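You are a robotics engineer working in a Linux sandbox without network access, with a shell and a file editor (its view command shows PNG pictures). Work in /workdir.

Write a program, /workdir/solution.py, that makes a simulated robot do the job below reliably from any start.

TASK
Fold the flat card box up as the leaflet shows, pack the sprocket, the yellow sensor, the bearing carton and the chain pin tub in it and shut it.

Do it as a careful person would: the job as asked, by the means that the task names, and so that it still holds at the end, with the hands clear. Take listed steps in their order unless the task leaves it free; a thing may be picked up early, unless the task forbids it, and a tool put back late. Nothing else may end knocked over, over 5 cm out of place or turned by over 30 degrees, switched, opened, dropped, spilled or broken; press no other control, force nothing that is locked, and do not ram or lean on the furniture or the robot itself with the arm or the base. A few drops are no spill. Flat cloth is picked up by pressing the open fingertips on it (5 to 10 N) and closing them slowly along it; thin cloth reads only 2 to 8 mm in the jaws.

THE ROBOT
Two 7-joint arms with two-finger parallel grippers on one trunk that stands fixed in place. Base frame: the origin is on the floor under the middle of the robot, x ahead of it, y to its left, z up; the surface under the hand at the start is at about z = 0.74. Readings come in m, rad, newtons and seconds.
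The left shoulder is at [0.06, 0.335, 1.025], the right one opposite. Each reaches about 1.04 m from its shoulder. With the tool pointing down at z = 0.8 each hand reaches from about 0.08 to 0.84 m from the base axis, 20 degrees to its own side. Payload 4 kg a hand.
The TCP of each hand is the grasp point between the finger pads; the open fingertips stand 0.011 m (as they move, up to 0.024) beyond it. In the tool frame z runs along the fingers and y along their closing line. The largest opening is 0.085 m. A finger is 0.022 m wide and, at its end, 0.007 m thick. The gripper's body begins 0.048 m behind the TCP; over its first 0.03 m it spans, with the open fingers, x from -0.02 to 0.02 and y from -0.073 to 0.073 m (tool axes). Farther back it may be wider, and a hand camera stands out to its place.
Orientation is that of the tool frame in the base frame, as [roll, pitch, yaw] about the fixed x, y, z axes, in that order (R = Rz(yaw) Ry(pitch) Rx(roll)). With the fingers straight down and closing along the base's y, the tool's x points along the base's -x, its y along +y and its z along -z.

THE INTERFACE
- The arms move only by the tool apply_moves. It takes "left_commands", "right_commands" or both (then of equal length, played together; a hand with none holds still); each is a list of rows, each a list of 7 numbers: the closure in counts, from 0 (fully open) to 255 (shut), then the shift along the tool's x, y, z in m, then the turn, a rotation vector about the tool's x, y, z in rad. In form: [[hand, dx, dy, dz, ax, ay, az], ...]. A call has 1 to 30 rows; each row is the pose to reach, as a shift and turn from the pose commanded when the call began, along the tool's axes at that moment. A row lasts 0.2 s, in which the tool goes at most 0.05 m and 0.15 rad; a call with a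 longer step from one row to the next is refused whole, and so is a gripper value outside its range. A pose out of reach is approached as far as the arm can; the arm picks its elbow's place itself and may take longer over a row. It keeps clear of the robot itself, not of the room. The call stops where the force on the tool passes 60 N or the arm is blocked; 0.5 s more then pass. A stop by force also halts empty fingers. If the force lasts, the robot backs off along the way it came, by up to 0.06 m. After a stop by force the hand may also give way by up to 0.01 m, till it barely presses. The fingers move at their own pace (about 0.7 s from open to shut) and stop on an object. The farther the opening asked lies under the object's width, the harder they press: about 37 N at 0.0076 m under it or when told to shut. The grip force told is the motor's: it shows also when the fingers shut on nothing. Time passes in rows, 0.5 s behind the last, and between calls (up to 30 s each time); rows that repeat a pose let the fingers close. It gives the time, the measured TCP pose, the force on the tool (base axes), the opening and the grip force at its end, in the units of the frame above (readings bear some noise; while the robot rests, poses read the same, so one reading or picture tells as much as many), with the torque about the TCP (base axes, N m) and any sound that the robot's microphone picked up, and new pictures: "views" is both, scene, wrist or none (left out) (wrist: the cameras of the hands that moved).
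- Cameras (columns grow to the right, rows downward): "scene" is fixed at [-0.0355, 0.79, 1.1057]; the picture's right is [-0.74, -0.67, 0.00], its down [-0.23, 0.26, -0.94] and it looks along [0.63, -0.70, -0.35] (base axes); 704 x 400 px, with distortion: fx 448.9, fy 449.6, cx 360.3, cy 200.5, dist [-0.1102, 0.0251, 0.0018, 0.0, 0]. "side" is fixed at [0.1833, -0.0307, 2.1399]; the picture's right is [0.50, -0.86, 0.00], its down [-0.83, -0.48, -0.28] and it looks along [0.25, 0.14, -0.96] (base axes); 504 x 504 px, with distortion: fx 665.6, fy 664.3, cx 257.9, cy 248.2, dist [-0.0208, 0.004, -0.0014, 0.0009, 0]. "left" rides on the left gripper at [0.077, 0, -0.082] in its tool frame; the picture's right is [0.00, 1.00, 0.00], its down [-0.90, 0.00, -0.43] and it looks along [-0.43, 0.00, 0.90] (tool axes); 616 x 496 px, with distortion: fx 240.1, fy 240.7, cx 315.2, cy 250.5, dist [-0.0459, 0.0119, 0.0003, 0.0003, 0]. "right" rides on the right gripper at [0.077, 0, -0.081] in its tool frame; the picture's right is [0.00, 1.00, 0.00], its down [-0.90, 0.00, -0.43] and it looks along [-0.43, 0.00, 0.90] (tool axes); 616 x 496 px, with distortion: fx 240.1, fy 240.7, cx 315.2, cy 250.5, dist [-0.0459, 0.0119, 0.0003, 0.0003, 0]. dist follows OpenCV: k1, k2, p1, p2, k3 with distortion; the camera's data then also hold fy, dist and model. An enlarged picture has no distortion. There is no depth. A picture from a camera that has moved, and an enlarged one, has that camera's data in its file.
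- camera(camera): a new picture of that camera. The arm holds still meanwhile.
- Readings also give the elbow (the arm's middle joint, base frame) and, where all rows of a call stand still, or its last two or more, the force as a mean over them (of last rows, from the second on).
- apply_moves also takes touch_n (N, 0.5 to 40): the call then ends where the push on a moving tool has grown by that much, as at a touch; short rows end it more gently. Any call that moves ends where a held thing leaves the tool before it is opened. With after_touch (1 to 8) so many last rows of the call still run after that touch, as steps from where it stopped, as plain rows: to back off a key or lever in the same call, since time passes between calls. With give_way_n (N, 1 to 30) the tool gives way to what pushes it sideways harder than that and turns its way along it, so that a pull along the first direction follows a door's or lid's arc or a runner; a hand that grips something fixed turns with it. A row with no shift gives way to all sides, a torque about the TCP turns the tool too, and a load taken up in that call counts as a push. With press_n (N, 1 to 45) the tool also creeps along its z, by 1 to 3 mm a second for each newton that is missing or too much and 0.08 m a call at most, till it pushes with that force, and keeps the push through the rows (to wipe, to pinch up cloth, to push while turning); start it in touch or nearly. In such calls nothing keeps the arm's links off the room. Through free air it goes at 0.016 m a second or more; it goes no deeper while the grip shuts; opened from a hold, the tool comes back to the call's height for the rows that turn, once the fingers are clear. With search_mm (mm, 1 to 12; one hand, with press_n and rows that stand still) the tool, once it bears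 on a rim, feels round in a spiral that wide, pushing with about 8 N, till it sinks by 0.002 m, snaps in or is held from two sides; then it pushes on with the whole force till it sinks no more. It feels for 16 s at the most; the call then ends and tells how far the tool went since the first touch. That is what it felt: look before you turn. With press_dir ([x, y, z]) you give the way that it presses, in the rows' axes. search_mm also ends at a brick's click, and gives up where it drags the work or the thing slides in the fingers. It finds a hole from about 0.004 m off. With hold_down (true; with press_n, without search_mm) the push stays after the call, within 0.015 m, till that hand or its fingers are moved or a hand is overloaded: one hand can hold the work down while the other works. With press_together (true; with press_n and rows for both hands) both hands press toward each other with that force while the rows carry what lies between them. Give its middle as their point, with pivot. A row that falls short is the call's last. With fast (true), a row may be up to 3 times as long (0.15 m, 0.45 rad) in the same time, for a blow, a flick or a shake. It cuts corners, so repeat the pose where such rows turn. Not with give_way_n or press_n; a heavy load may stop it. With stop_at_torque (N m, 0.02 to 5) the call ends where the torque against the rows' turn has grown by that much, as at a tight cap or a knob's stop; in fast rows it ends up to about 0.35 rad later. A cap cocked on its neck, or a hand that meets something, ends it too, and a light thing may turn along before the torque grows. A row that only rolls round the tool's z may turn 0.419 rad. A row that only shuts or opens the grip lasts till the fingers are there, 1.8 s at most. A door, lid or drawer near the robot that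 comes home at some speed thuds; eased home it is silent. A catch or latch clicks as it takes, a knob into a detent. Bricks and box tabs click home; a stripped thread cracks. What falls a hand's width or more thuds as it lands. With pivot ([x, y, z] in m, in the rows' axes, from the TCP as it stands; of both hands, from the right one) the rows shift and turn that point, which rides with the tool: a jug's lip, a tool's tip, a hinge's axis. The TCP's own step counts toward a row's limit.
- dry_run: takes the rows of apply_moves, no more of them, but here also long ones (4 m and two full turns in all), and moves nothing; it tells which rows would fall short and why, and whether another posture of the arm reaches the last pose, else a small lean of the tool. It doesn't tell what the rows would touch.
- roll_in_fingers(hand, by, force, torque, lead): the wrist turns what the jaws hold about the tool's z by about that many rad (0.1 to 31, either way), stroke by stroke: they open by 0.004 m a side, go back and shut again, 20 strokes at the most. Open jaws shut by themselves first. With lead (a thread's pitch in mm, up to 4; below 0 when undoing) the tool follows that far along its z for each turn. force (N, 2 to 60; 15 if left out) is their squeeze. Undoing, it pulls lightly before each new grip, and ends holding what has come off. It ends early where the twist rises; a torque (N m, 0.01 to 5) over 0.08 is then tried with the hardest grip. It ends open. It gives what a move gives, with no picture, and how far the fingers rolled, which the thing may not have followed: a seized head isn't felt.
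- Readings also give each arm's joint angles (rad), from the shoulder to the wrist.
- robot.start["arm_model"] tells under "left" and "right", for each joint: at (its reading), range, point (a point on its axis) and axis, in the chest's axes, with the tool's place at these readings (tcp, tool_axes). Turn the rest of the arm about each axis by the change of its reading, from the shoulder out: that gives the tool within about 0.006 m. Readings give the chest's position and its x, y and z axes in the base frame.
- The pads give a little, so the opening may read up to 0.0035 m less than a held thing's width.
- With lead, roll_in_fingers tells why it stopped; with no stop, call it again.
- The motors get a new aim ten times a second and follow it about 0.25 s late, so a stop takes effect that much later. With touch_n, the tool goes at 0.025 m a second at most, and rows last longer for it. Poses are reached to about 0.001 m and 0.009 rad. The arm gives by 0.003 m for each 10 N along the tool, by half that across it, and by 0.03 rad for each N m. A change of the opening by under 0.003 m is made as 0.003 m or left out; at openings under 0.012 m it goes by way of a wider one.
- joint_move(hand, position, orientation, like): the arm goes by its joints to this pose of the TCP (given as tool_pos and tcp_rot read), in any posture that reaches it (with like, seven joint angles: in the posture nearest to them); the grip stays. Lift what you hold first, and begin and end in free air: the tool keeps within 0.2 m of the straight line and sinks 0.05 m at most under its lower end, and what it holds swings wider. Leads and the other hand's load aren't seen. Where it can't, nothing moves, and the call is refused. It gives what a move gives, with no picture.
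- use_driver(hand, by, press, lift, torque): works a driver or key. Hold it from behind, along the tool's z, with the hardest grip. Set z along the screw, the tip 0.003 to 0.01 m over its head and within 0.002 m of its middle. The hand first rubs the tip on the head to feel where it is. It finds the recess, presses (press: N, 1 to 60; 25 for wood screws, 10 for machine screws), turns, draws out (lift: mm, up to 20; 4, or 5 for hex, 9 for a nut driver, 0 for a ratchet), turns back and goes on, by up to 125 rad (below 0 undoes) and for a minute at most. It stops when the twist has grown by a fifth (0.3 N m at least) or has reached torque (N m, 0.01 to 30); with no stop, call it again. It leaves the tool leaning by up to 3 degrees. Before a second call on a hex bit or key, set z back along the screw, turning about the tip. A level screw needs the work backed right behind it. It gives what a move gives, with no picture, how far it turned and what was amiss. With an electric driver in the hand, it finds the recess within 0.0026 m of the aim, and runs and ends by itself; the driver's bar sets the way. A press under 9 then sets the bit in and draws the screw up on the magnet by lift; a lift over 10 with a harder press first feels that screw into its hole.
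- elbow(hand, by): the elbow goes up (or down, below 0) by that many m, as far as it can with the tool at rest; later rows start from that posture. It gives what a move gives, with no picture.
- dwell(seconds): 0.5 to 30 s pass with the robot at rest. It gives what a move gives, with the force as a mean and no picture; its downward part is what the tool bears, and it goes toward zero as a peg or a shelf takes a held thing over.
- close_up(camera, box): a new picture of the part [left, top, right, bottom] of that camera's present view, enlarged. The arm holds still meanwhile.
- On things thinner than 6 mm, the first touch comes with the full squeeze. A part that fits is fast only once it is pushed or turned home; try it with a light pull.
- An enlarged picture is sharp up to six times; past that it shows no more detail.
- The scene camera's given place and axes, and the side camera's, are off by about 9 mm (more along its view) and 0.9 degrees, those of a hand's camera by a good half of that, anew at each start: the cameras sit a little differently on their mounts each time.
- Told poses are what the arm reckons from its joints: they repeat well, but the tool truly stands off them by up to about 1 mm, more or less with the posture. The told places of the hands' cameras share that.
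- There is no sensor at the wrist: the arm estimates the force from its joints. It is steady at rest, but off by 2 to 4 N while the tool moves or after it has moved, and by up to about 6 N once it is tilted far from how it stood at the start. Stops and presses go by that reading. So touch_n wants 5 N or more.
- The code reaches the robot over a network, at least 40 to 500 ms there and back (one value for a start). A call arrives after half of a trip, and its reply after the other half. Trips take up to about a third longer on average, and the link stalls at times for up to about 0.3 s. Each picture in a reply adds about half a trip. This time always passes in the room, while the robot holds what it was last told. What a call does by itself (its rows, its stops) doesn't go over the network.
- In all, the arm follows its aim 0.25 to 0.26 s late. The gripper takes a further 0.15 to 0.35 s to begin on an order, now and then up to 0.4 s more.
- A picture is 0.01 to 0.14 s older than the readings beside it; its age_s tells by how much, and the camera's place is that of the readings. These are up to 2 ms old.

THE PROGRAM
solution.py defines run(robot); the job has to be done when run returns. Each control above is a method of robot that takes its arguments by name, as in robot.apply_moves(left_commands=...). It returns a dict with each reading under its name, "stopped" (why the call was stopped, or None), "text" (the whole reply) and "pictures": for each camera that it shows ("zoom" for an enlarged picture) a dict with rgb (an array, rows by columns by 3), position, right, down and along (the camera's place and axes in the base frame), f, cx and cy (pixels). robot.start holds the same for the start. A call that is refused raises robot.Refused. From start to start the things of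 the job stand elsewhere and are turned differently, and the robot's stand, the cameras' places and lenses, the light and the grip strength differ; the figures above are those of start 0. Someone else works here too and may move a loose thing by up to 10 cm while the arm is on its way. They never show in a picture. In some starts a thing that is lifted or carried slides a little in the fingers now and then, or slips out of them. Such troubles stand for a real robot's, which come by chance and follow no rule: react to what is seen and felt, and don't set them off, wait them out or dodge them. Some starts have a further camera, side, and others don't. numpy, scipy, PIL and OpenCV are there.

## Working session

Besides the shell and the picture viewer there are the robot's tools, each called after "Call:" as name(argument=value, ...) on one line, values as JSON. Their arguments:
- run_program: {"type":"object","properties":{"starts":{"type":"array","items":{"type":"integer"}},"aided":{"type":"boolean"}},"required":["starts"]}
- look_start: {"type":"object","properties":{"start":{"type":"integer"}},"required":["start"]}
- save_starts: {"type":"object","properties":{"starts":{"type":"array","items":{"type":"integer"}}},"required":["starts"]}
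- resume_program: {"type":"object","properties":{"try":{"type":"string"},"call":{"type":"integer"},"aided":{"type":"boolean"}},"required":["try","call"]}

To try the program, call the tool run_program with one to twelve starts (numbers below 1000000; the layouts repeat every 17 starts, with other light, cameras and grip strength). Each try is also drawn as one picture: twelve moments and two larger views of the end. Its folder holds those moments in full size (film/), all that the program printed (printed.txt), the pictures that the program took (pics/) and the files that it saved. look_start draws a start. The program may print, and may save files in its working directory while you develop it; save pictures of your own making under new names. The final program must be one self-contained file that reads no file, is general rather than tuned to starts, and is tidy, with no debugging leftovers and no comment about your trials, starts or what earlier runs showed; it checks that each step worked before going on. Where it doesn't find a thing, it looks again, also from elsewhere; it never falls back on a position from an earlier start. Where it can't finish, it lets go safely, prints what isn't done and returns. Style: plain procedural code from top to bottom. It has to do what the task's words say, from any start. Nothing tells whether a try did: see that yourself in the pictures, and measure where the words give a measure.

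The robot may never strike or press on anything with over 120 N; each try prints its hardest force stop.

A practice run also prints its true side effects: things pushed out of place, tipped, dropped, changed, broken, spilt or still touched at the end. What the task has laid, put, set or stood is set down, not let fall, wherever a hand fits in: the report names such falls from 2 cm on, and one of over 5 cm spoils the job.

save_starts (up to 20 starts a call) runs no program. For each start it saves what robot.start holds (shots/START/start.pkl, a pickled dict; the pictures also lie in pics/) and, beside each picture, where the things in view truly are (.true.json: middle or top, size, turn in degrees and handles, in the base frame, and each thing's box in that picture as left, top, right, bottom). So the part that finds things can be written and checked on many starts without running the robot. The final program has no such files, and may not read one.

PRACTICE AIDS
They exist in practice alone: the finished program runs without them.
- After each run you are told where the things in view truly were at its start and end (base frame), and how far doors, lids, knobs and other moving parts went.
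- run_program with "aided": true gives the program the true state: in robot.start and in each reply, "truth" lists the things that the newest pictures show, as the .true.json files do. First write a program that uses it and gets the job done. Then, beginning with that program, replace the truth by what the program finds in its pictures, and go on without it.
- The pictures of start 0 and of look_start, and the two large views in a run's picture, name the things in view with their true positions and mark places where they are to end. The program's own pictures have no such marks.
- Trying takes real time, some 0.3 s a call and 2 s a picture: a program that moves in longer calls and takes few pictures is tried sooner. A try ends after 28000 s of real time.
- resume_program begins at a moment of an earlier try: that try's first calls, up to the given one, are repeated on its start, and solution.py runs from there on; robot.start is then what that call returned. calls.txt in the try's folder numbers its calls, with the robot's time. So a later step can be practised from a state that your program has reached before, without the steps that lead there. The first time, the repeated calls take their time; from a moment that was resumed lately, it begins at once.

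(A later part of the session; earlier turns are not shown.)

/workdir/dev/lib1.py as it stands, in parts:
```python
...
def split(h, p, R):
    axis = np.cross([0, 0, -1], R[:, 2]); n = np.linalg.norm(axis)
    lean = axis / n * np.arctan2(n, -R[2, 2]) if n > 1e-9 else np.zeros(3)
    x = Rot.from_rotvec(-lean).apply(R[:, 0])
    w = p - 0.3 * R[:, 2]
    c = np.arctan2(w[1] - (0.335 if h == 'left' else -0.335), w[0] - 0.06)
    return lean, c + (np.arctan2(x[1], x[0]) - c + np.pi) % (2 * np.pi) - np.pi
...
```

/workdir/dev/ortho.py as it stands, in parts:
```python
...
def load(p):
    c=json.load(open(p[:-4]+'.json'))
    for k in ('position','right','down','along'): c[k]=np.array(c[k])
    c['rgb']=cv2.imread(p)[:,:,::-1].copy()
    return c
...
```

Call:
run_program(starts=[200,201,202,203,204,205,206,207,208])

```text
start 200: the program ran to its end; ended at 1075 s after 402 calls; force stops 0; side effects: none; picture: runs/090_start200/film.png
truly, at the start (base frame, m): flat card box middle [0.461, 0.235, 0.741], turned -4.0 degrees; sprocket middle [0.399, -0.169, 0.752], turned -112.0 degrees; flat card box inside top [0.461, 0.237, 0.743], turned -4.0 degrees; yellow sensor middle [0.651, -0.044, 0.75], turned -26.0 degrees; bearing carton middle [0.624, -0.244, 0.75], turned 24.0 degrees; chain pin tub middle [0.623, -0.128, 0.753], turned -158.0 degrees; flat card box right side middle [0.576, 0.228, 0.741], turned to 0.0 degrees (shut 90.0, open 0.0); flat card box front wall middle [0.453, 0.12, 0.741], turned to -0.0 degrees (shut 90.0, open 0.0); flat card box right front ear middle [0.568, 0.111, 0.741], turned to -0.0 degrees (shut 90.0, open 0.0); flat card box wall top middle [0.451, 0.092, 0.741], turned to -0.0 degrees (shut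 90.0, open 0.0); flat card box inner wall middle [0.45, 0.066, 0.741], turned to 0.0 degrees (shut 90.0, open 0.0); flat card box back wall middle [0.468, 0.351, 0.741], turned to -0.0 degrees (shut 90.0, open 0.0); flat card box right back ear middle [0.583, 0.343, 0.741], turned to 0.0 degrees (shut 90.0, open 0.0); flat card box left side middle [0.345, 0.243, 0.741], turned to 0.0 degrees (shut 90.0, open 0.0); flat card box left front ear middle [0.338, 0.125, 0.741], turned to -0.0 degrees (shut 90.0, open 0.0); flat card box left back ear middle [0.353, 0.358, 0.741], turned to 0.0 degrees (shut 90.0, open 0.0)
truly, at the end (base frame, m): flat card box middle [0.499, 0.14, 0.741], turned 0.0 degrees; sprocket middle [0.459, 0.177, 0.755], turned -68.0 degrees; flat card box inside top [0.499, 0.142, 0.743], turned 0.0 degrees; yellow sensor middle [0.544, 0.18, 0.753], turned -91.0 degrees; bearing carton middle [0.463, 0.104, 0.753], turned 90.0 degrees; chain pin tub middle [0.54, 0.107, 0.756], turned -122.0 degrees; flat card box left back ear middle [0.435, 0.229, 0.766], turned to 89.4 degrees (shut 90.0, open 0.0); flat card box back wall middle [0.499, 0.233, 0.766], turned to 87.4 degrees (shut 90.0, open 0.0); flat card box wall top middle [0.499, 0.052, 0.789], turned to 92.4 degrees (shut 90.0, open 0.0); flat card box left front ear middle [0.436, 0.052, 0.766], turned to 89.6 degrees (shut 90.0, open 0.0); flat card box front wall middle [0.499, 0.049, 0.766], turned to 89.4 degrees (shut 90.0, open 0.0); flat card box inner wall middle [0.499, 0.056, 0.766], turned to 86.8 degrees (shut 90.0, open 0.0); flat card box lid flap middle [0.499, 0.06, 0.769], turned to 86.8 degrees (shut 90.0, open 0.0); flat card box lid middle [0.499, 0.148, 0.789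], turned to 92.8 degrees (shut 90.0, open 0.0); flat card box left lid wing middle [0.412, 0.145, 0.77], turned to 89.9 degrees (shut 90.0, open 0.0); flat card box left side middle [0.407, 0.141, 0.766], turned to 89.5 degrees (shut 90.0, open 0.0)
truly, parts that move: flat card box right side turns from 90 (shut) to 0 (open) degrees: 0 at the start, 0 to 142.7 on the way, 89.5 at the end; flat card box front wall turns from 90 (shut) to 0 (open) degrees: -0 at the start, -0.1 to 90.6 on the way, 89.4 at the end; flat card box right front ear turns from 90 (shut) to 0 (open) degrees: -0 at the start, -18.6 to 158.6 on the way, 89.6 at the end; flat card box wall top turns from 90 (shut) to 0 (open) degrees: -0 at the start, -0.2 to 95.7 on the way, 92.4 at the end; flat card box inner wall turns from 90 (shut) to 0 (open) degrees: 0 at the start, 0 to 108.4 on the way, 86.8 at the end; flat card box back wall turns from 90 (shut) to 0 (open) degrees: -0 at the start, -1.7 to 87.4 on the way, 87.4 at the end; flat card box right back ear turns from 90 (shut) to 0 (open) degrees: 0 at the start, -18.6 to 157.3 on the way, 89.4 at the end; flat card box left side turns from 90 (shut) to 0 (open) degrees: 0 at the start, -0.1 to 146.5 on the way, 89.5 at the end
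The box is folded, packed and shut.

start 201: the program ran to its end; ended at 852 s after 384 calls; force stops 0; side effects: none; picture: runs/090_start201/film.png
truly, at the start (base frame, m): flat card box middle [0.411, 0.2, 0.741], turned 4.0 degrees; sprocket middle [0.308, -0.051, 0.752], turned 47.0 degrees; flat card box inside top [0.411, 0.202, 0.743], turned 4.0 degrees; yellow sensor middle [0.362, -0.174, 0.75], turned -94.0 degrees; bearing carton middle [0.497, -0.209, 0.75], turned -131.0 degrees; chain pin tub middle [0.416, -0.085, 0.753], turned -90.0 degrees; flat card box right side middle [0.526, 0.208, 0.741], turned to 0.0 degrees (shut 90.0, open 0.0); flat card box right back ear middle [0.518, 0.323, 0.741], turned to 0.0 degrees (shut 90.0, open 0.0); flat card box back wall middle [0.403, 0.316, 0.741], turned to -0.0 degrees (shut 90.0, open 0.0); leaflet middle [0.734, 0.201, 0.873], turned -89.0 degrees; flat card box right front ear middle [0.534, 0.091, 0.741], turned to -0.0 degrees (shut 90.0, open 0.0); flat card box inner wall middle [0.423, 0.031, 0.741], turned to 0.0 degrees (shut 90.0, open 0.0); flat card box front wall middle [0.419, 0.085, 0.741], turned to -0.0 degrees (shut 90.0, open 0.0); flat card box right lid wing middle [0.5, 0.437, 0.741], turned to 0.0 degrees (shut 90.0, open 0.0); flat card box left side middle [0.295, 0.192, 0.741], turned to 0.0 degrees (shut 90.0, open 0.0); flat card box lid middle [0.395, 0.426, 0.741], turned to 0.0 degrees (shut 90.0, open 0.0)
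truly, at the end (base frame, m): flat card box middle [0.462, 0.183, 0.741], turned 0.0 degrees; sprocket middle [0.421, 0.222, 0.755], turned 95.0 degrees; flat card box inside top [0.462, 0.185, 0.743], turned 0.0 degrees; yellow sensor middle [0.506, 0.224, 0.753], turned -90.0 degrees; bearing carton middle [0.426, 0.147, 0.753], turned -1.0 degrees; chain pin tub middle [0.502, 0.15, 0.756], turned -41.0 degrees; flat card box left back ear middle [0.398, 0.272, 0.766], turned to 89.4 degrees (shut 90.0, open 0.0); flat card box back wall middle [0.462, 0.276, 0.766], turned to 87.4 degrees (shut 90.0, open 0.0); flat card box right back ear middle [0.527, 0.271, 0.766], turned to 89.4 degrees (shut 90.0, open 0.0); flat card box lid middle [0.462, 0.191, 0.789], turned to 93.0 degrees (shut 90.0, open 0.0); flat card box left lid wing middle [0.375, 0.188, 0.77], turned to 89.8 degrees (shut 90.0, open 0.0); flat card box left side middle [0.37, 0.184, 0.766], turned to 89.3 degrees (shut 90.0, open 0.0); flat card box right lid wing middle [0.548, 0.187, 0.77], turned to 92.3 degrees (shut 90.0, open 0.0); flat card box right side middle [0.554, 0.183, 0.766], turned to 89.3 degrees (shut 90.0, open 0.0); flat card box wall top middle [0.461, 0.095, 0.79], turned to 88.7 degrees (shut 90.0, open 0.0); flat card box left front ear middle [0.399, 0.095, 0.766], turned to 89.6 degrees (shut 90.0, open 0.0)
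truly, parts that move: flat card box right side turns from 90 (shut) to 0 (open) degrees: 0 at the start, 0 to 140.1 on the way, 89.3 at the end; flat card box right back ear turns from 90 (shut) to 0 (open) degrees: 0 at the start, -11.5 to 157.3 on the way, 89.4 at the end; flat card box back wall turns from 90 (shut) to 0 (open) degrees: -0 at the start, -1.3 to 87.4 on the way, 87.4 at the end; flat card box right front ear turns from 90 (shut) to 0 (open) degrees: -0 at the start, -11.6 to 159.9 on the way, 89.6 at the end; flat card box inner wall turns from 90 (shut) to 0 (open) degrees: 0 at the start, 0 to 123.1 on the way, 90.4 at the end; flat card box front wall turns from 90 (shut) to 0 (open) degrees: -0 at the start, -0.1 to 90.6 on the way, 89.4 at the end; flat card box right lid wing turns from 90 (shut) to 0 (open) degrees: 0 at the start, 0 to 155.5 on the way, 92.3 at the end; flat card box left side turns from 90 (shut) to 0 (open) degrees: 0 at the start, 0 to 145.4 on the way, 89.3 at the end
The box is folded, packed and shut.

start 202: the program ran to its end; ended at 924 s after 403 calls; force stops 0; side effects: none; picture: runs/090_start202/film.png
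truly, at the start (base frame, m): flat card box middle [0.351, 0.165, 0.741], turned 3.0 degrees; sprocket middle [0.266, -0.117, 0.752], turned -80.0 degrees; flat card box inside top [0.351, 0.167, 0.743], turned 3.0 degrees; yellow sensor middle [0.45, -0.118, 0.75], turned -150.0 degrees; bearing carton middle [0.372, -0.198, 0.75], turned 81.0 degrees; chain pin tub middle [0.527, -0.126, 0.753], turned 157.0 degrees; flat card box right side middle [0.467, 0.172, 0.741], turned to 0.0 degrees (shut 90.0, open 0.0); flat card box right front ear middle [0.473, 0.055, 0.741], turned to -0.0 degrees (shut 90.0, open 0.0); flat card box right back ear middle [0.46, 0.287, 0.741], turned to 0.0 degrees (shut 90.0, open 0.0); leaflet middle [0.738, 0.327, 0.873], turned -73.0 degrees; flat card box front wall middle [0.358, 0.05, 0.741], turned to -0.0 degrees (shut 90.0, open 0.0); flat card box back wall middle [0.345, 0.281, 0.741], turned to -0.0 degrees (shut 90.0, open 0.0); flat card box wall top middle [0.359, 0.022, 0.741], turned to -0.0 degrees (shut 90.0, open 0.0); flat card box inner wall middle [0.361, -0.004, 0.741], turned to 0.0 degrees (shut 90.0, open 0.0); flat card box right lid wing middle [0.444, 0.4, 0.741], turned to 0.0 degrees (shut 90.0, open 0.0); flat card box left side middle [0.236, 0.159, 0.741], turned to 0.0 degrees (shut 90.0, open 0.0)
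truly, at the end (base frame, m): flat card box middle [0.472, 0.137, 0.741], turned -1.0 degrees; sprocket middle [0.432, 0.174, 0.755], turned -56.0 degrees; flat card box inside top [0.472, 0.138, 0.743], turned -1.0 degrees; yellow sensor middle [0.515, 0.177, 0.753], turned -90.0 degrees; bearing carton middle [0.436, 0.103, 0.753], turned 179.0 degrees; chain pin tub middle [0.511, 0.104, 0.756], turned -156.0 degrees; flat card box left back ear middle [0.408, 0.226, 0.766], turned to 89.4 degrees (shut 90.0, open 0.0); flat card box back wall middle [0.473, 0.229, 0.766], turned to 87.4 degrees (shut 90.0, open 0.0); flat card box wall top middle [0.471, 0.048, 0.79], turned to 89.6 degrees (shut 90.0, open 0.0); flat card box right back ear middle [0.538, 0.224, 0.766], turned to 89.8 degrees (shut 90.0, open 0.0); flat card box left front ear middle [0.409, 0.049, 0.766], turned to 89.6 degrees (shut 90.0, open 0.0); flat card box front wall middle [0.471, 0.045, 0.766], turned to 89.4 degrees (shut 90.0, open 0.0); flat card box inner wall middle [0.471, 0.052, 0.766], turned to 89.5 degrees (shut 90.0, open 0.0); flat card box lid flap middle [0.471, 0.056, 0.769], turned to 86.9 degrees (shut 90.0, open 0.0); flat card box right front ear middle [0.534, 0.048, 0.766], turned to 89.6 degrees (shut 90.0, open 0.0); flat card box lid middle [0.472, 0.144, 0.789], turned to 92.7 degrees (shut 90.0, open 0.0)
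truly, parts that move: flat card box right side turns from 90 (shut) to 0 (open) degrees: 0 at the start, 0 to 143 on the way, 89.2 at the end; flat card box right front ear turns from 90 (shut) to 0 (open) degrees: -0 at the start, -19.4 to 158.3 on the way, 89.6 at the end; flat card box right back ear turns from 90 (shut) to 0 (open) degrees: 0 at the start, -19.3 to 156.5 on the way, 89.8 at the end; flat card box front wall turns from 90 (shut) to 0 (open) degrees: -0 at the start, -0.1 to 90.6 on the way, 89.4 at the end; flat card box back wall turns from 90 (shut) to 0 (open) degrees: -0 at the start, -1.8 to 87.4 on the way, 87.4 at the end; flat card box wall top turns from 90 (shut) to 0 (open) degrees: -0 at the start, -0.2 to 91.5 on the way, 89.6 at the end; flat card box inner wall turns from 90 (shut) to 0 (open) degrees: 0 at the start, -0.4 to 120.3 on the way, 89.5 at the end; flat card box right lid wing turns from 90 (shut) to 0 (open) degrees: 0 at the start, 0 to 151.5 on the way, 90.3 at the end
The box is folded, packed and shut.

start 203: the program ran to its end; ended at 973 s after 390 calls; force stops 0; side effects: none; picture: runs/090_start203/film.png
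truly, at the start (base frame, m): flat card box middle [0.459, 0.134, 0.741], turned -8.0 degrees; sprocket middle [0.437, -0.137, 0.752], turned -83.0 degrees; flat card box inside top [0.46, 0.135, 0.743], turned -8.0 degrees; yellow sensor middle [0.312, -0.345, 0.75], turned -57.0 degrees; bearing carton middle [0.416, -0.288, 0.75], turned -157.0 degrees; chain pin tub middle [0.472, -0.213, 0.753], turned -175.0 degrees; flat card box right side middle [0.574, 0.118, 0.741], turned to 0.0 degrees (shut 90.0, open 0.0); flat card box right front ear middle [0.558, 0.002, 0.741], turned to -0.0 degrees (shut 90.0, open 0.0); flat card box front wall middle [0.444, 0.019, 0.741], turned to -0.0 degrees (shut 90.0, open 0.0); flat card box wall top middle [0.44, -0.008, 0.741], turned to -0.0 degrees (shut 90.0, open 0.0); flat card box inner wall middle [0.436, -0.035, 0.741], turned to 0.0 degrees (shut 90.0, open 0.0); leaflet middle [0.778, 0.169, 0.873], turned -100.0 degrees; flat card box right back ear middle [0.589, 0.232, 0.741], turned to 0.0 degrees (shut 90.0, open 0.0); flat card box back wall middle [0.475, 0.248, 0.741], turned to -0.0 degrees (shut 90.0, open 0.0); flat card box left side middle [0.345, 0.149, 0.741], turned to 0.0 degrees (shut 90.0, open 0.0); flat card box left front ear middle [0.329, 0.033, 0.741], turned to -0.0 degrees (shut 90.0, open 0.0)
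truly, at the end (base frame, m): flat card box middle [0.486, 0.138, 0.741], turned -3.0 degrees; sprocket middle [0.446, 0.174, 0.755], turned -34.0 degrees; flat card box inside top [0.486, 0.139, 0.743], turned -3.0 degrees; yellow sensor middle [0.53, 0.176, 0.753], turned -92.0 degrees; bearing carton middle [0.449, 0.103, 0.753], turned -93.0 degrees; chain pin tub middle [0.526, 0.102, 0.756], turned -132.0 degrees; flat card box left back ear middle [0.426, 0.229, 0.766], turned to 89.4 degrees (shut 90.0, open 0.0); flat card box back wall middle [0.491, 0.23, 0.766], turned to 87.3 degrees (shut 90.0, open 0.0); flat card box wall top middle [0.481, 0.049, 0.79], turned to 90.2 degrees (shut 90.0, open 0.0); flat card box right back ear middle [0.555, 0.223, 0.766], turned to 89.4 degrees (shut 90.0, open 0.0); flat card box left front ear middle [0.419, 0.052, 0.766], turned to 89.6 degrees (shut 90.0, open 0.0); flat card box front wall middle [0.481, 0.046, 0.766], turned to 89.4 degrees (shut 90.0, open 0.0); flat card box inner wall middle [0.482, 0.053, 0.766], turned to 88.9 degrees (shut 90.0, open 0.0); flat card box lid flap middle [0.482, 0.057, 0.771], turned to 87.1 degrees (shut 90.0, open 0.0); flat card box right front ear middle [0.544, 0.046, 0.766], turned to 89.6 degrees (shut 90.0, open 0.0); flat card box left lid wing middle [0.399, 0.146, 0.771], turned to 89.9 degrees (shut 90.0, open 0.0)
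truly, parts that move: flat card box right side turns from 90 (shut) to 0 (open) degrees: 0 at the start, 0 to 143.5 on the way, 89.2 at the end; flat card box right front ear turns from 90 (shut) to 0 (open) degrees: -0 at the start, -20.7 to 160 on the way, 89.6 at the end; flat card box front wall turns from 90 (shut) to 0 (open) degrees: -0 at the start, -0.1 to 90.6 on the way, 89.4 at the end; flat card box wall top turns from 90 (shut) to 0 (open) degrees: -0 at the start, -0.2 to 92.9 on the way, 90.2 at the end; flat card box inner wall turns from 90 (shut) to 0 (open) degrees: 0 at the start, -0.7 to 119.6 on the way, 88.9 at the end; flat card box right back ear turns from 90 (shut) to 0 (open) degrees: 0 at the start, -20.6 to 156.9 on the way, 89.4 at the end; flat card box back wall turns from 90 (shut) to 0 (open) degrees: -0 at the start, -1.6 to 87.3 on the way, 87.3 at the end; flat card box left side turns from 90 (shut) to 0 (open) degrees: 0 at the start, 0 to 144.8 on the way, 89.2 at the end
The box is folded, packed and shut.

start 204: the program ran to its end; ended at 894 s after 393 calls; force stops 0; side effects: none; picture: runs/090_start204/film.png
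truly, at the start (base frame, m): flat card box middle [0.524, 0.112, 0.741], turned 34.0 degrees; sprocket middle [0.779, -0.047, 0.752], turned 47.0 degrees; flat card box inside top [0.523, 0.113, 0.743], turned 34.0 degrees; yellow sensor middle [0.587, -0.145, 0.75], turned -126.0 degrees; bearing carton middle [0.432, -0.214, 0.75], turned -14.0 degrees; chain pin tub middle [0.562, -0.245, 0.753], turned -176.0 degrees; flat card box left side middle [0.427, 0.048, 0.741], turned to 0.0 degrees (shut 90.0, open 0.0); flat card box left back ear middle [0.364, 0.144, 0.741], turned to 0.0 degrees (shut 90.0, open 0.0); flat card box back wall middle [0.46, 0.208, 0.741], turned to -0.0 degrees (shut 90.0, open 0.0); flat card box left front ear middle [0.492, -0.05, 0.741], turned to -0.0 degrees (shut 90.0, open 0.0); flat card box front wall middle [0.588, 0.015, 0.741], turned to -0.0 degrees (shut 90.0, open 0.0); flat card box right side middle [0.62, 0.176, 0.741], turned to 0.0 degrees (shut 90.0, open 0.0); flat card box wall top middle [0.603, -0.008, 0.741], turned to -0.0 degrees (shut 90.0, open 0.0); flat card box inner wall middle [0.618, -0.03, 0.741], turned to 0.0 degrees (shut 90.0, open 0.0); flat card box left lid wing middle [0.309, 0.244, 0.741], turned to 0.0 degrees (shut 90.0, open 0.0); flat card box right back ear middle [0.556, 0.271, 0.741], turned to 0.0 degrees (shut 90.0, open 0.0)
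truly, at the end (base frame, m): flat card box middle [0.535, 0.085, 0.741], turned 0.0 degrees; sprocket middle [0.495, 0.123, 0.755], turned 77.0 degrees; flat card box inside top [0.535, 0.087, 0.743], turned 0.0 degrees; yellow sensor middle [0.572, 0.125, 0.753], turned 90.0 degrees; bearing carton middle [0.5, 0.05, 0.753], turned 90.0 degrees; chain pin tub middle [0.576, 0.054, 0.756], turned -139.0 degrees; flat card box left front ear middle [0.472, -0.003, 0.766], turned to 89.6 degrees (shut 90.0, open 0.0); flat card box wall top middle [0.535, -0.003, 0.789], turned to 91.5 degrees (shut 90.0, open 0.0); flat card box front wall middle [0.535, -0.007, 0.766], turned to 89.4 degrees (shut 90.0, open 0.0); flat card box lid flap middle [0.535, 0.005, 0.772], turned to 87.4 degrees (shut 90.0, open 0.0); flat card box inner wall middle [0.535, 0.001, 0.766], turned to 87.7 degrees (shut 90.0, open 0.0); flat card box left back ear middle [0.47, 0.174, 0.766], turned to 89.4 degrees (shut 90.0, open 0.0); flat card box right front ear middle [0.598, -0.003, 0.766], turned to 89.6 degrees (shut 90.0, open 0.0); flat card box back wall middle [0.535, 0.178, 0.766], turned to 87.3 degrees (shut 90.0, open 0.0); flat card box left side middle [0.443, 0.085, 0.766], turned to 89.3 degrees (shut 90.0, open 0.0); flat card box left lid wing middle [0.448, 0.089, 0.772], turned to 89.2 degrees (shut 90.0, open 0.0)
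truly, parts that move: flat card box left side turns from 90 (shut) to 0 (open) degrees: 0 at the start, 0 to 146 on the way, 89.3 at the end; flat card box left back ear turns from 90 (shut) to 0 (open) degrees: 0 at the start, -27.5 to 158.4 on the way, 89.4 at the end; flat card box back wall turns from 90 (shut) to 0 (open) degrees: -0 at the start, -2 to 87.3 on the way, 87.3 at the end; flat card box left front ear turns from 90 (shut) to 0 (open) degrees: -0 at the start, -27.5 to 158.6 on the way, 89.6 at the end; flat card box front wall turns from 90 (shut) to 0 (open) degrees: -0 at the start, -0.1 to 90.5 on the way, 89.4 at the end; flat card box right side turns from 90 (shut) to 0 (open) degrees: 0 at the start, 0 to 143.1 on the way, 89.3 at the end; flat card box wall top turns from 90 (shut) to 0 (open) degrees: -0 at the start, -0.2 to 94.8 on the way, 91.5 at the end; flat card box inner wall turns from 90 (shut) to 0 (open) degrees: 0 at the start, -0.8 to 119.3 on the way, 87.7 at the end
The box is folded, packed and shut.

start 205: the program ran to its end; ended at 1005 s after 403 calls; force stops 0; side effects: none; picture: runs/090_start205/film.png
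truly, at the start (base frame, m): flat card box middle [0.525, 0.14, 0.741], turned -27.0 degrees; sprocket middle [0.546, -0.14, 0.752], turned -57.0 degrees; flat card box inside top [0.526, 0.142, 0.743], turned -27.0 degrees; yellow sensor middle [0.441, -0.159, 0.75], turned -142.0 degrees; bearing carton middle [0.687, -0.186, 0.75], turned 45.0 degrees; chain pin tub middle [0.706, -0.275, 0.753], turned -173.0 degrees; flat card box left side middle [0.423, 0.194, 0.741], turned to 0.0 degrees (shut 90.0, open 0.0); flat card box back wall middle [0.579, 0.243, 0.741], turned to -0.0 degrees (shut 90.0, open 0.0); flat card box left back ear middle [0.476, 0.296, 0.741], turned to 0.0 degrees (shut 90.0, open 0.0); flat card box front wall middle [0.472, 0.038, 0.741], turned to -0.0 degrees (shut 90.0, open 0.0); flat card box right side middle [0.628, 0.087, 0.741], turned to 0.0 degrees (shut 90.0, open 0.0); flat card box right front ear middle [0.574, -0.017, 0.741], turned to -0.0 degrees (shut 90.0, open 0.0); flat card box inner wall middle [0.447, -0.011, 0.741], turned to 0.0 degrees (shut 90.0, open 0.0); flat card box left front ear middle [0.369, 0.089, 0.741], turned to -0.0 degrees (shut 90.0, open 0.0); flat card box right back ear middle [0.681, 0.189, 0.741], turned to 0.0 degrees (shut 90.0, open 0.0); flat card box lid middle [0.63, 0.341, 0.741], turned to 0.0 degrees (shut 90.0, open 0.0)
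truly, at the end (base frame, m): flat card box middle [0.537, 0.098, 0.741], turned -2.0 degrees; sprocket middle [0.497, 0.136, 0.755], turned 44.0 degrees; flat card box inside top [0.537, 0.1, 0.743], turned -2.0 degrees; yellow sensor middle [0.58, 0.136, 0.753], turned -92.0 degrees; bearing carton middle [0.499, 0.063, 0.753], turned 178.0 degrees; chain pin tub middle [0.577, 0.064, 0.756], turned -130.0 degrees; flat card box left front ear middle [0.472, 0.011, 0.766], turned to 89.6 degrees (shut 90.0, open 0.0); flat card box wall top middle [0.534, 0.009, 0.789], turned to 91.9 degrees (shut 90.0, open 0.0); flat card box front wall middle [0.534, 0.006, 0.766], turned to 89.4 degrees (shut 90.0, open 0.0); flat card box inner wall middle [0.534, 0.013, 0.766], turned to 87.3 degrees (shut 90.0, open 0.0); flat card box lid flap middle [0.534, 0.018, 0.771], turned to 87.2 degrees (shut 90.0, open 0.0); flat card box left back ear middle [0.474, 0.188, 0.766], turned to 89.4 degrees (shut 90.0, open 0.0); flat card box back wall middle [0.539, 0.191, 0.766], turned to 87.3 degrees (shut 90.0, open 0.0); flat card box right front ear middle [0.597, 0.008, 0.766], turned to 89.6 degrees (shut 90.0, open 0.0); flat card box left side middle [0.445, 0.1, 0.766], turned to 89.4 degrees (shut 90.0, open 0.0); flat card box left lid wing middle [0.45, 0.104, 0.771], turned to 89.8 degrees (shut 90.0, open 0.0)
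truly, parts that move: flat card box left side turns from 90 (shut) to 0 (open) degrees: 0 at the start, 0 to 143.9 on the way, 89.4 at the end; flat card box back wall turns from 90 (shut) to 0 (open) degrees: -0 at the start, -1.8 to 87.3 on the way, 87.3 at the end; flat card box left back ear turns from 90 (shut) to 0 (open) degrees: 0 at the start, -21.9 to 157 on the way, 89.4 at the end; flat card box front wall turns from 90 (shut) to 0 (open) degrees: -0 at the start, -0.1 to 90.5 on the way, 89.4 at the end; flat card box right side turns from 90 (shut) to 0 (open) degrees: 0 at the start, 0 to 141.7 on the way, 89.4 at the end; flat card box right front ear turns from 90 (shut) to 0 (open) degrees: -0 at the start, -15 to 158.8 on the way, 89.6 at the end; flat card box inner wall turns from 90 (shut) to 0 (open) degrees: 0 at the start, 0 to 111.2 on the way, 87.3 at the end; flat card box left front ear turns from 90 (shut) to 0 (open) degrees: -0 at the start, -22 to 159 on the way, 89.6 at the end
The box is folded, packed and shut.

start 206: the program ran to its end; ended at 991 s after 396 calls; force stops 0; side effects: none; picture: runs/090_start206/film.png
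truly, at the start (base frame, m): flat card box middle [0.527, 0.2, 0.741], turned 4.0 degrees; sprocket middle [0.433, -0.311, 0.752], turned -90.0 degrees; flat card box inside top [0.527, 0.202, 0.743], turned 4.0 degrees; yellow sensor middle [0.431, -0.173, 0.75], turned 37.0 degrees; bearing carton middle [0.556, -0.098, 0.75], turned -93.0 degrees; chain pin tub middle [0.528, -0.235, 0.753], turned -155.0 degrees; flat card box front wall middle [0.535, 0.084, 0.741], turned to -0.0 degrees (shut 90.0, open 0.0); flat card box left side middle [0.411, 0.191, 0.741], turned to 0.0 degrees (shut 90.0, open 0.0); flat card box wall top middle [0.537, 0.057, 0.741], turned to -0.0 degrees (shut 90.0, open 0.0); flat card box right side middle [0.642, 0.208, 0.741], turned to 0.0 degrees (shut 90.0, open 0.0); flat card box left front ear middle [0.42, 0.074, 0.741], turned to -0.0 degrees (shut 90.0, open 0.0); flat card box back wall middle [0.518, 0.315, 0.741], turned to -0.0 degrees (shut 90.0, open 0.0); flat card box inner wall middle [0.539, 0.03, 0.741], turned to 0.0 degrees (shut 90.0, open 0.0); flat card box right front ear middle [0.65, 0.091, 0.741], turned to -0.0 degrees (shut 90.0, open 0.0); flat card box left back ear middle [0.403, 0.306, 0.741], turned to 0.0 degrees (shut 90.0, open 0.0); flat card box right back ear middle [0.633, 0.323, 0.741], turned to 0.0 degrees (shut 90.0, open 0.0)
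truly, at the end (base frame, m): flat card box middle [0.5, 0.138, 0.741], turned -1.0 degrees; sprocket middle [0.46, 0.176, 0.755], turned -47.0 degrees; flat card box inside top [0.5, 0.14, 0.743], turned -1.0 degrees; yellow sensor middle [0.535, 0.178, 0.753], turned 88.0 degrees; bearing carton middle [0.463, 0.101, 0.753], turned -1.0 degrees; chain pin tub middle [0.541, 0.105, 0.756], turned -111.0 degrees; flat card box left back ear middle [0.438, 0.228, 0.766], turned to 89.4 degrees (shut 90.0, open 0.0); flat card box back wall middle [0.502, 0.231, 0.766], turned to 87.4 degrees (shut 90.0, open 0.0); flat card box wall top middle [0.498, 0.05, 0.79], turned to 88.6 degrees (shut 90.0, open 0.0); flat card box left front ear middle [0.436, 0.051, 0.766], turned to 89.6 degrees (shut 90.0, open 0.0); flat card box right back ear middle [0.567, 0.225, 0.766], turned to 89.4 degrees (shut 90.0, open 0.0); flat card box front wall middle [0.498, 0.046, 0.766], turned to 89.4 degrees (shut 90.0, open 0.0); flat card box inner wall middle [0.498, 0.053, 0.766], turned to 90.6 degrees (shut 90.0, open 0.0); flat card box lid flap middle [0.498, 0.058, 0.767], turned to 86.1 degrees (shut 90.0, open 0.0); flat card box left lid wing middle [0.413, 0.144, 0.769], turned to 90.0 degrees (shut 90.0, open 0.0); flat card box lid middle [0.5, 0.145, 0.788], turned to 93.6 degrees (shut 90.0, open 0.0)
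truly, parts that move: flat card box front wall turns from 90 (shut) to 0 (open) degrees: -0 at the start, -0.1 to 90.6 on the way, 89.4 at the end; flat card box left side turns from 90 (shut) to 0 (open) degrees: 0 at the start, 0 to 144.7 on the way, 89.1 at the end; flat card box wall top turns from 90 (shut) to 0 (open) degrees: -0 at the start, -0.1 to 90.7 on the way, 88.6 at the end; flat card box right side turns from 90 (shut) to 0 (open) degrees: 0 at the start, 0 to 143 on the way, 89.4 at the end; flat card box left front ear turns from 90 (shut) to 0 (open) degrees: -0 at the start, -23.9 to 159.7 on the way, 89.6 at the end; flat card box back wall turns from 90 (shut) to 0 (open) degrees: -0 at the start, -1.8 to 87.4 on the way, 87.4 at the end; flat card box inner wall turns from 90 (shut) to 0 (open) degrees: 0 at the start, 0 to 128.1 on the way, 90.6 at the end; flat card box right front ear turns from 90 (shut) to 0 (open) degrees: -0 at the start, -19.3 to 159.2 on the way, 89.6 at the end
The box is folded, packed and shut.

start 207: the program ran to its end; ended at 1191 s after 636 calls; force stops 0; side effects: none; picture: runs/090_start207/film.png
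truly, at the start (base frame, m): flat card box middle [0.399, 0.15, 0.741], turned -23.0 degrees; sprocket middle [0.647, -0.079, 0.752], turned 9.0 degrees; flat card box inside top [0.399, 0.151, 0.743], turned -23.0 degrees; yellow sensor middle [0.311, -0.225, 0.75], turned 96.0 degrees; bearing carton middle [0.417, -0.088, 0.75], turned 38.0 degrees; chain pin tub middle [0.419, -0.177, 0.753], turned 0.0 degrees; flat card box right back ear middle [0.55, 0.211, 0.741], turned to 0.0 degrees (shut 90.0, open 0.0); flat card box back wall middle [0.444, 0.256, 0.741], turned to -0.0 degrees (shut 90.0, open 0.0); flat card box right side middle [0.505, 0.105, 0.741], turned to 0.0 degrees (shut 90.0, open 0.0); flat card box right lid wing middle [0.586, 0.32, 0.741], turned to 0.0 degrees (shut 90.0, open 0.0); flat card box lid middle [0.487, 0.358, 0.741], turned to 0.0 degrees (shut 90.0, open 0.0); leaflet middle [0.768, 0.195, 0.873], turned -97.0 degrees; flat card box left back ear middle [0.337, 0.301, 0.741], turned to 0.0 degrees (shut 90.0, open 0.0); flat card box left side middle [0.292, 0.195, 0.741], turned to 0.0 degrees (shut 90.0, open 0.0); flat card box right front ear middle [0.459, -0.003, 0.741], turned to -0.0 degrees (shut 90.0, open 0.0); flat card box front wall middle [0.353, 0.043, 0.741], turned to -0.0 degrees (shut 90.0, open 0.0)
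truly, at the end (base frame, m): flat card box middle [0.32, -0.119, 0.741], turned 70.0 degrees; sprocket middle [0.259, -0.131, 0.755], turned 131.0 degrees; flat card box inside top [0.318, -0.118, 0.743], turned 70.0 degrees; yellow sensor middle [0.355, -0.216, 0.774], turned 159.0 degrees; bearing carton middle [0.532, -0.183, 0.75], turned 77.0 degrees; chain pin tub middle [0.436, -0.237, 0.753], turned 20.0 degrees; flat card box wall top middle [0.403, -0.149, 0.79], turned to 85.9 degrees (shut 90.0, open 0.0); flat card box left front ear middle [0.381, -0.208, 0.766], turned to 89.6 degrees (shut 90.0, open 0.0); flat card box front wall middle [0.406, -0.151, 0.766], turned to 89.4 degrees (shut 90.0, open 0.0); flat card box inner wall middle [0.399, -0.148, 0.766], turned to 93.2 degrees (shut 90.0, open 0.0); flat card box left side middle [0.288, -0.205, 0.766], turned to 90.0 degrees (shut 90.0, open 0.0); flat card box right front ear middle [0.424, -0.091, 0.766], turned to 89.6 degrees (shut 90.0, open 0.0); flat card box left back ear middle [0.214, -0.149, 0.765], turned to 88.9 degrees (shut 90.0, open 0.0); flat card box right side middle [0.351, -0.033, 0.766], turned to 89.1 degrees (shut 90.0, open 0.0); flat card box back wall middle [0.214, -0.08, 0.754], turned to 30.2 degrees (shut 90.0, open 0.0); flat card box right back ear middle [0.258, -0.027, 0.766], turned to 88.5 degrees (shut 90.0, open 0.0)
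truly, parts that move: flat card box right back ear turns from 90 (shut) to 0 (open) degrees: 0 at the start, -12 to 157 on the way, 88.5 at the end; flat card box back wall turns from 90 (shut) to 0 (open) degrees: -0 at the start, -1.6 to 80.1 on the way, 30.2 at the end; flat card box right side turns from 90 (shut) to 0 (open) degrees: 0 at the start, 0 to 140.3 on the way, 89.1 at the end; flat card box right lid wing turns from 90 (shut) to 0 (open) degrees: 0 at the start, 0 to 154.7 on the way, 92.2 at the end; flat card box lid turns from 90 (shut) to 0 (open) degrees: 0 at the start, -1.9 to 1.9 on the way, -1.9 at the end; flat card box left back ear turns from 90 (shut) to 0 (open) degrees: 0 at the start, -21.4 to 157.4 on the way, 88.9 at the end; flat card box left side turns from 90 (shut) to 0 (open) degrees: 0 at the start, 0 to 143.7 on the way, 90 at the end; flat card box right front ear turns from 90 (shut) to 0 (open) degrees: -0 at the start, -12.1 to 158.6 on the way, 89.6 at the end
Trouble with packing the parts: not all parts are in the box.
Trouble with packing the parts: not all parts are in the box.
Not done: packing the parts, shutting the box.

start 208: the program ran to its end; ended at 787 s after 351 calls; force stops 0; side effects: none; picture: runs/090_start208/film.png
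truly, at the start (base frame, m): flat card box middle [0.468, 0.154, 0.741], turned -9.0 degrees; sprocket middle [0.304, -0.171, 0.752], turned 46.0 degrees; flat card box inside top [0.468, 0.156, 0.743], turned -9.0 degrees; yellow sensor middle [0.442, -0.372, 0.75], turned -66.0 degrees; bearing carton middle [0.439, -0.1, 0.75], turned -109.0 degrees; chain pin tub middle [0.403, -0.204, 0.753], turned 39.0 degrees; flat card box left side middle [0.354, 0.172, 0.741], turned to 0.0 degrees (shut 90.0, open 0.0); flat card box back wall middle [0.485, 0.269, 0.741], turned to -0.0 degrees (shut 90.0, open 0.0); flat card box front wall middle [0.451, 0.04, 0.741], turned to -0.0 degrees (shut 90.0, open 0.0); flat card box left back ear middle [0.371, 0.285, 0.741], turned to 0.0 degrees (shut 90.0, open 0.0); flat card box left front ear middle [0.336, 0.055, 0.741], turned to -0.0 degrees (shut 90.0, open 0.0); flat card box wall top middle [0.447, 0.013, 0.741], turned to -0.0 degrees (shut 90.0, open 0.0); flat card box right side middle [0.583, 0.137, 0.741], turned to 0.0 degrees (shut 90.0, open 0.0); flat card box inner wall middle [0.443, -0.014, 0.741], turned to 0.0 degrees (shut 90.0, open 0.0); flat card box right back ear middle [0.599, 0.251, 0.741], turned to 0.0 degrees (shut 90.0, open 0.0); flat card box right front ear middle [0.565, 0.021, 0.741], turned to -0.0 degrees (shut 90.0, open 0.0)
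truly, at the end (base frame, m): flat card box middle [0.498, 0.142, 0.741], turned -2.0 degrees; sprocket middle [0.46, 0.183, 0.755], turned 89.0 degrees; flat card box inside top [0.498, 0.144, 0.743], turned -2.0 degrees; yellow sensor middle [0.544, 0.181, 0.753], turned -93.0 degrees; bearing carton middle [0.461, 0.11, 0.753], turned -3.0 degrees; chain pin tub middle [0.537, 0.108, 0.756], turned 81.0 degrees; flat card box left back ear middle [0.437, 0.233, 0.766], turned to 89.4 degrees (shut 90.0, open 0.0); flat card box back wall middle [0.502, 0.235, 0.766], turned to 87.4 degrees (shut 90.0, open 0.0); flat card box wall top middle [0.495, 0.054, 0.789], turned to 92.2 degrees (shut 90.0, open 0.0); flat card box left front ear middle [0.433, 0.056, 0.766], turned to 89.6 degrees (shut 90.0, open 0.0); flat card box front wall middle [0.495, 0.05, 0.766], turned to 89.4 degrees (shut 90.0, open 0.0); flat card box inner wall middle [0.495, 0.057, 0.766], turned to 87.0 degrees (shut 90.0, open 0.0); flat card box lid flap middle [0.495, 0.062, 0.768], turned to 86.6 degrees (shut 90.0, open 0.0); flat card box left lid wing middle [0.411, 0.149, 0.77], turned to 89.7 degrees (shut 90.0, open 0.0); flat card box lid middle [0.499, 0.149, 0.789], turned to 93.1 degrees (shut 90.0, open 0.0); flat card box left side middle [0.407, 0.145, 0.766], turned to 89.4 degrees (shut 90.0, open 0.0)
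truly, parts that move: flat card box left side turns from 90 (shut) to 0 (open) degrees: 0 at the start, 0 to 143.4 on the way, 89.4 at the end; flat card box back wall turns from 90 (shut) to 0 (open) degrees: -0 at the start, -1.8 to 87.4 on the way, 87.4 at the end; flat card box front wall turns from 90 (shut) to 0 (open) degrees: -0 at the start, -0.1 to 90.8 on the way, 89.4 at the end; flat card box left back ear turns from 90 (shut) to 0 (open) degrees: 0 at the start, -20.5 to 157.8 on the way, 89.4 at the end; flat card box left front ear turns from 90 (shut) to 0 (open) degrees: -0 at the start, -20.5 to 159.2 on the way, 89.6 at the end; flat card box wall top turns from 90 (shut) to 0 (open) degrees: -0 at the start, -0.1 to 97.3 on the way, 92.2 at the end; flat card box right side turns from 90 (shut) to 0 (open) degrees: 0 at the start, 0 to 144.4 on the way, 89.4 at the end; flat card box inner wall turns from 90 (shut) to 0 (open) degrees: 0 at the start, -0.5 to 112.6 on the way, 87 at the end
The box is folded, packed and shut.
```

```bash
cd /workdir && ./sm; tail -qn2 runs/090*/printed.txt
```

```text
== 090_start200 slides 2 gaps ['17.6', '9.2'] clicks 2 NS:-2,-2,-2,12,86 FS:-1,18,82,84 NBE:92 FBE:100 NFE:98 FFE:103 WT:10 FW:46,86,32,30,91 NW:-2,-2,-1,14,95 tuck:-1,13,62 BW:30
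    #206  STOP 18 (right hand): left; 
    #208  STOP 15 (right hand): left; 
== 090_start201 slides 1 gaps ['9.2'] clicks 2 NS:-1,12,86 FS:0,21,83 NBE:95 FBE:107 NFE:90 FFE:100 WT:19 FW:46,89,-1,30,94 NW:-2,-1,-1,4,95 tuck:-2,6,61 BW:32
    #324 pick bearing carton False w72.7 g1 
    #328 carry bearing carton False to [426. 146.] off [ 75. -355.] 
== 090_start202 slides 2 gaps ['16.8', '9.3'] clicks 2 NS:-2,14,86 FS:-1,17,82,85 NBE:91 FBE:104 NFE:100 FFE:99 WT:17 FW:46,91,-2,30,90 NW:-2,10,92 tuck:-1,-2,-1,5,66 BW:32
== 090_start203 slides 1 gaps ['18.5', '9.2'] clicks 2 NS:-2,14,85 FS:0,23,82,85 NBE:92 FBE:98 NFE:98 FFE:100 WT:13 FW:44,87,-1,30,92 NW:-1,12,92 tuck:-2,-2,-1,-2,0,-2,-2,8,66 BW:32
    #169  STOP 18 (right hand): left; 
== 090_start204 slides 2 gaps ['17.3', '9.2'] clicks 2 NS:-1,-1,-1,15,85 FS:0,14,82,84 NBE:96 FBE:103 NFE:108 FFE:108 WT:6 FW:47,89,-1,18,91 NW:-1,11,92 tuck:-2,13,60 BW:31
== 090_start205 slides 2 gaps ['18.3', '9.3'] clicks 2 NS:-1,14,84 FS:0,23,81,84 NBE:96 FBE:107 NFE:98 FFE:99 WT:18 FW:45,88,2,27,89 NW:-1,13,91 tuck:0,12,62 BW:31
    #192  STOP 18 (right hand): left; 
    #193  STOP 6 (right hand): left; 
    #195  STOP 15 (right hand): left; 
    #303  STOP 11 (right hand): left; 
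    #304 put sprocket False z62.5
    #308 carry sprocket False to [497. 136.] off [ 59. -339.] 
    #332  STOP 3 (right hand): left; 
    #333 pick yellow sensor False w0.0 g18 
    #337 carry yellow sensor False to [576. 137.] off [-126. -346.] 
== 090_start206 slides 2 gaps ['17.3', '42.0', '12.3'] clicks 2 NS:-1,11,85 FS:0,23,82,84 NBE:91 FBE:99 NFE:104 FFE:108 WT:20 FW:41,43,87,-2,29,90 NW:-2,-2,-1,12,94 tuck:-4,11,62 BW:31
== 090_start207 slides 2 gaps ['17.3', '43.2', '40.0', '14.0'] clicks 2 NS:0,16,84 FS:0,19,83 NBE:95 FBE:99 NFE:93 FFE:103 WT:19 FW:45,43,42,90,0,30,92 NW:-1,16,91 tuck:-1,8,60 BW:32
    #237  STOP 18 (right hand): left; 
    #366 put yellow sensor False z65.1
    #369 put yellow sensor False z66.2
    #373 carry yellow sensor False to [534. 184.] off [-210. -412.] 
    #388 inspect r LOST [ 364.2 -131.3 28.7] 
    #394 pick yellow sensor False w52.4 g0 
    #398 carry yellow sensor False to [379. -76.] off [-111. -91.] 
    #404 pick yellow sensor False w52.4 g0 
    #408 carry yellow sensor False to [379. -78.] off [-111. -91.] 
    #416 pick yellow sensor False w52.4 g1 
    #420 carry yellow sensor False to [378. -79.] off [-111. -95.] 
    #428 pick yellow sensor False w52.4 g1 
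    #432 carry yellow sensor False to [378. -80.] off [-113. -95.] 
    #438 pick yellow sensor False w52.4 g1 
    #442 carry yellow sensor False to [378. -80.] off [-116. -93.] 
    #453  STOP 2 (right hand): left; 
    #454 put yellow sensor False z65.0
    #460 carry yellow sensor False to [378. -80.] off [-106. -104.] 
    #475 inspect r LOST [ 382.9 -131.1 26.5] 
    #481 pick yellow sensor False w52.4 g0 
    #485 carry yellow sensor False to [400. -75.] off [-130. -90.] 
    #491 pick yellow sensor False w52.4 g0 
    #495 carry yellow sensor False to [400. -76.] off [-130. -86.] 
    #507 pick yellow sensor False w52.4 g0 
    #511 carry yellow sensor False to [400. -76.] off [-130. -90.] 
    #517 pick yellow sensor False w52.4 g0 
    #521 carry yellow sensor False to [400. -75.] off [-130. -90.] 
    #527 pick yellow sensor False w83.2 g1 
    #531 carry yellow sensor False to [400. -75.] off [-125. -101.] 
    #539 pick yellow sensor False w52.4 g0 
    #543 carry yellow sensor False to [400. -75.] off [-130. -89.] 
    #549 pick yellow sensor False w82.9 g2 
    #553 carry yellow sensor False to [400. -75.] off [-129. -80.] 
    #561 pick yellow sensor False w52.4 g0 
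    #565 carry yellow sensor False to [400. -75.] off [-130. -86.] 
    #571 pick yellow sensor False w52.4 g0 
    #575 carry yellow sensor False to [400. -75.] off [-130. -90.] 
    #582 pick yellow sensor False w12.7 g23 
    #586 carry yellow sensor False to [400. -75.] off [-127. -95.] 
    #601 inspect r LOST [ 321. -118.6 70. ] 
    #609 pick yellow sensor False w52.4 g0 
    #613 carry yellow sensor False to [296. -68.] off [-118. -119.] 
    #619 pick yellow sensor False w52.4 g0 
    #623 carry yellow sensor False to [296. -68.] off [-129. -104.] 
    #629 pick yellow sensor False w52.4 g0 
    #633 carry yellow sensor False to [295. -68.] off [-129. -104.] 
== 090_start208 slides 1 gaps ['18.0', '9.2'] clicks 2 NS:-1,15,84 FS:0,23,82,84 NBE:92 FBE:103 NFE:98 FFE:99 WT:14 FW:46,91,2,31,90 NW:0,10,92 tuck:-2,14,63 BW:32
    #169  STOP 18 (right hand): left; 
    #171  STOP 16 (right hand): left; 
The box is folded, packed and shut.
The box is folded, packed and shut.
The box is folded, packed and shut.
The box is folded, packed and shut.
The box is folded, packed and shut.
The box is folded, packed and shut.
The box is folded, packed and shut.
Trouble with packing the parts: not all parts are in the box.
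Not done: packing the parts, shutting the box.
The box is folded, packed and shut.
```

```bash
cd /workdir && ./lg 090_start207 "BW~" 22; python3 - <<'E'
import pickle
from PIL import Image, ImageDraw
import glob
m=pickle.load(open('runs/090_start207/meta.pkl','rb'))
fs=sorted(glob.glob('runs/090_start207/pics/*.png'))
print(len(m),len(fs))
fs=[f for f in fs if not f.split('/')[-1].startswith('000')]
sel=[(p['n'],f) for p,f in zip(m,fs) if 352<=p['n']<=392]
print(sel)
im=Image.new('RGB',(616*3,400*3))
for i,(n,f) in enumerate(sel[:9]):
    a=Image.open(f).crop((0,0,616,400)); ImageDraw.Draw(a).text((5,5),str(n),fill='yellow'); im.paste(a,(616*(i%3),400*(i//3)))
im.save('tmp/m.png')
E
```

```text
== runs/090_start207
#338 774s inspect l ok [498.8 146.7 -0.3] BW~31.6 
#343 780s inspect r ok [491.3 143.4 -1.2] 
#349 792s pick sprocket True w52.4 g23 
#351 801s put sprocket True z0.1
#355 805s carry sprocket True to [453 182] off [-2 -2] 
#357 807s inspect r ok [492.7 142.4 -1.2] 
#363 818s pick yellow sensor True w32.1 g23 
#365 827s STOP 14 (right hand): touch
#366 829s put yellow sensor False z65.1
#368 835s STOP 2 (right hand): touch
#369 836s put yellow sensor False z66.2
#373 842s carry yellow sensor False to [534 184] off [-210 -412] 
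#388 865s survey [364.2 -131.3 28.7] {'spr': [307, -100], 'yel': [332, -206], 'cha': [421, -179], 'bea': [520, -161]}
#388 865s inspect r LOST [364.2 -131.3 28.7] 
#390 867s inspect r ok [363.9 -131.7 28.5] 
#394 873s STOP 1 (right hand): touch
#394 873s pick yellow sensor False w52.4 g0 
#398 877s carry yellow sensor False to [379 -76] off [-111 -91] 
#400 879s inspect r ok [364.4 -134 29.6] 
#404 884s STOP 1 (right hand): touch
#404 884s pick yellow sensor False w52.4 g0 
#408 888s carry yellow sensor False to [379 -78] off [-111 -91] 
Trouble with packing the parts: not all parts are in the box.
Not done: packing the parts, shutting the box.
138 142
[(355, 'runs/090_start207/pics/405_right.png'), (357, 'runs/090_start207/pics/407_right.png'), (359, 'runs/090_start207/pics/409_right.png'), (373, 'runs/090_start207/pics/424_right.png'), (375, 'runs/090_start207/pics/426_right.png'), (380, 'runs/090_start207/pics/431_left.png'), (382, 'runs/090_start207/pics/433_right.png'), (384, 'runs/090_start207/pics/435_left.png'), (386, 'runs/090_start207/pics/438_right.png'), (390, 'runs/090_start207/pics/442_right.png'), (392, 'runs/090_start207/pics/444_right.png')]
```

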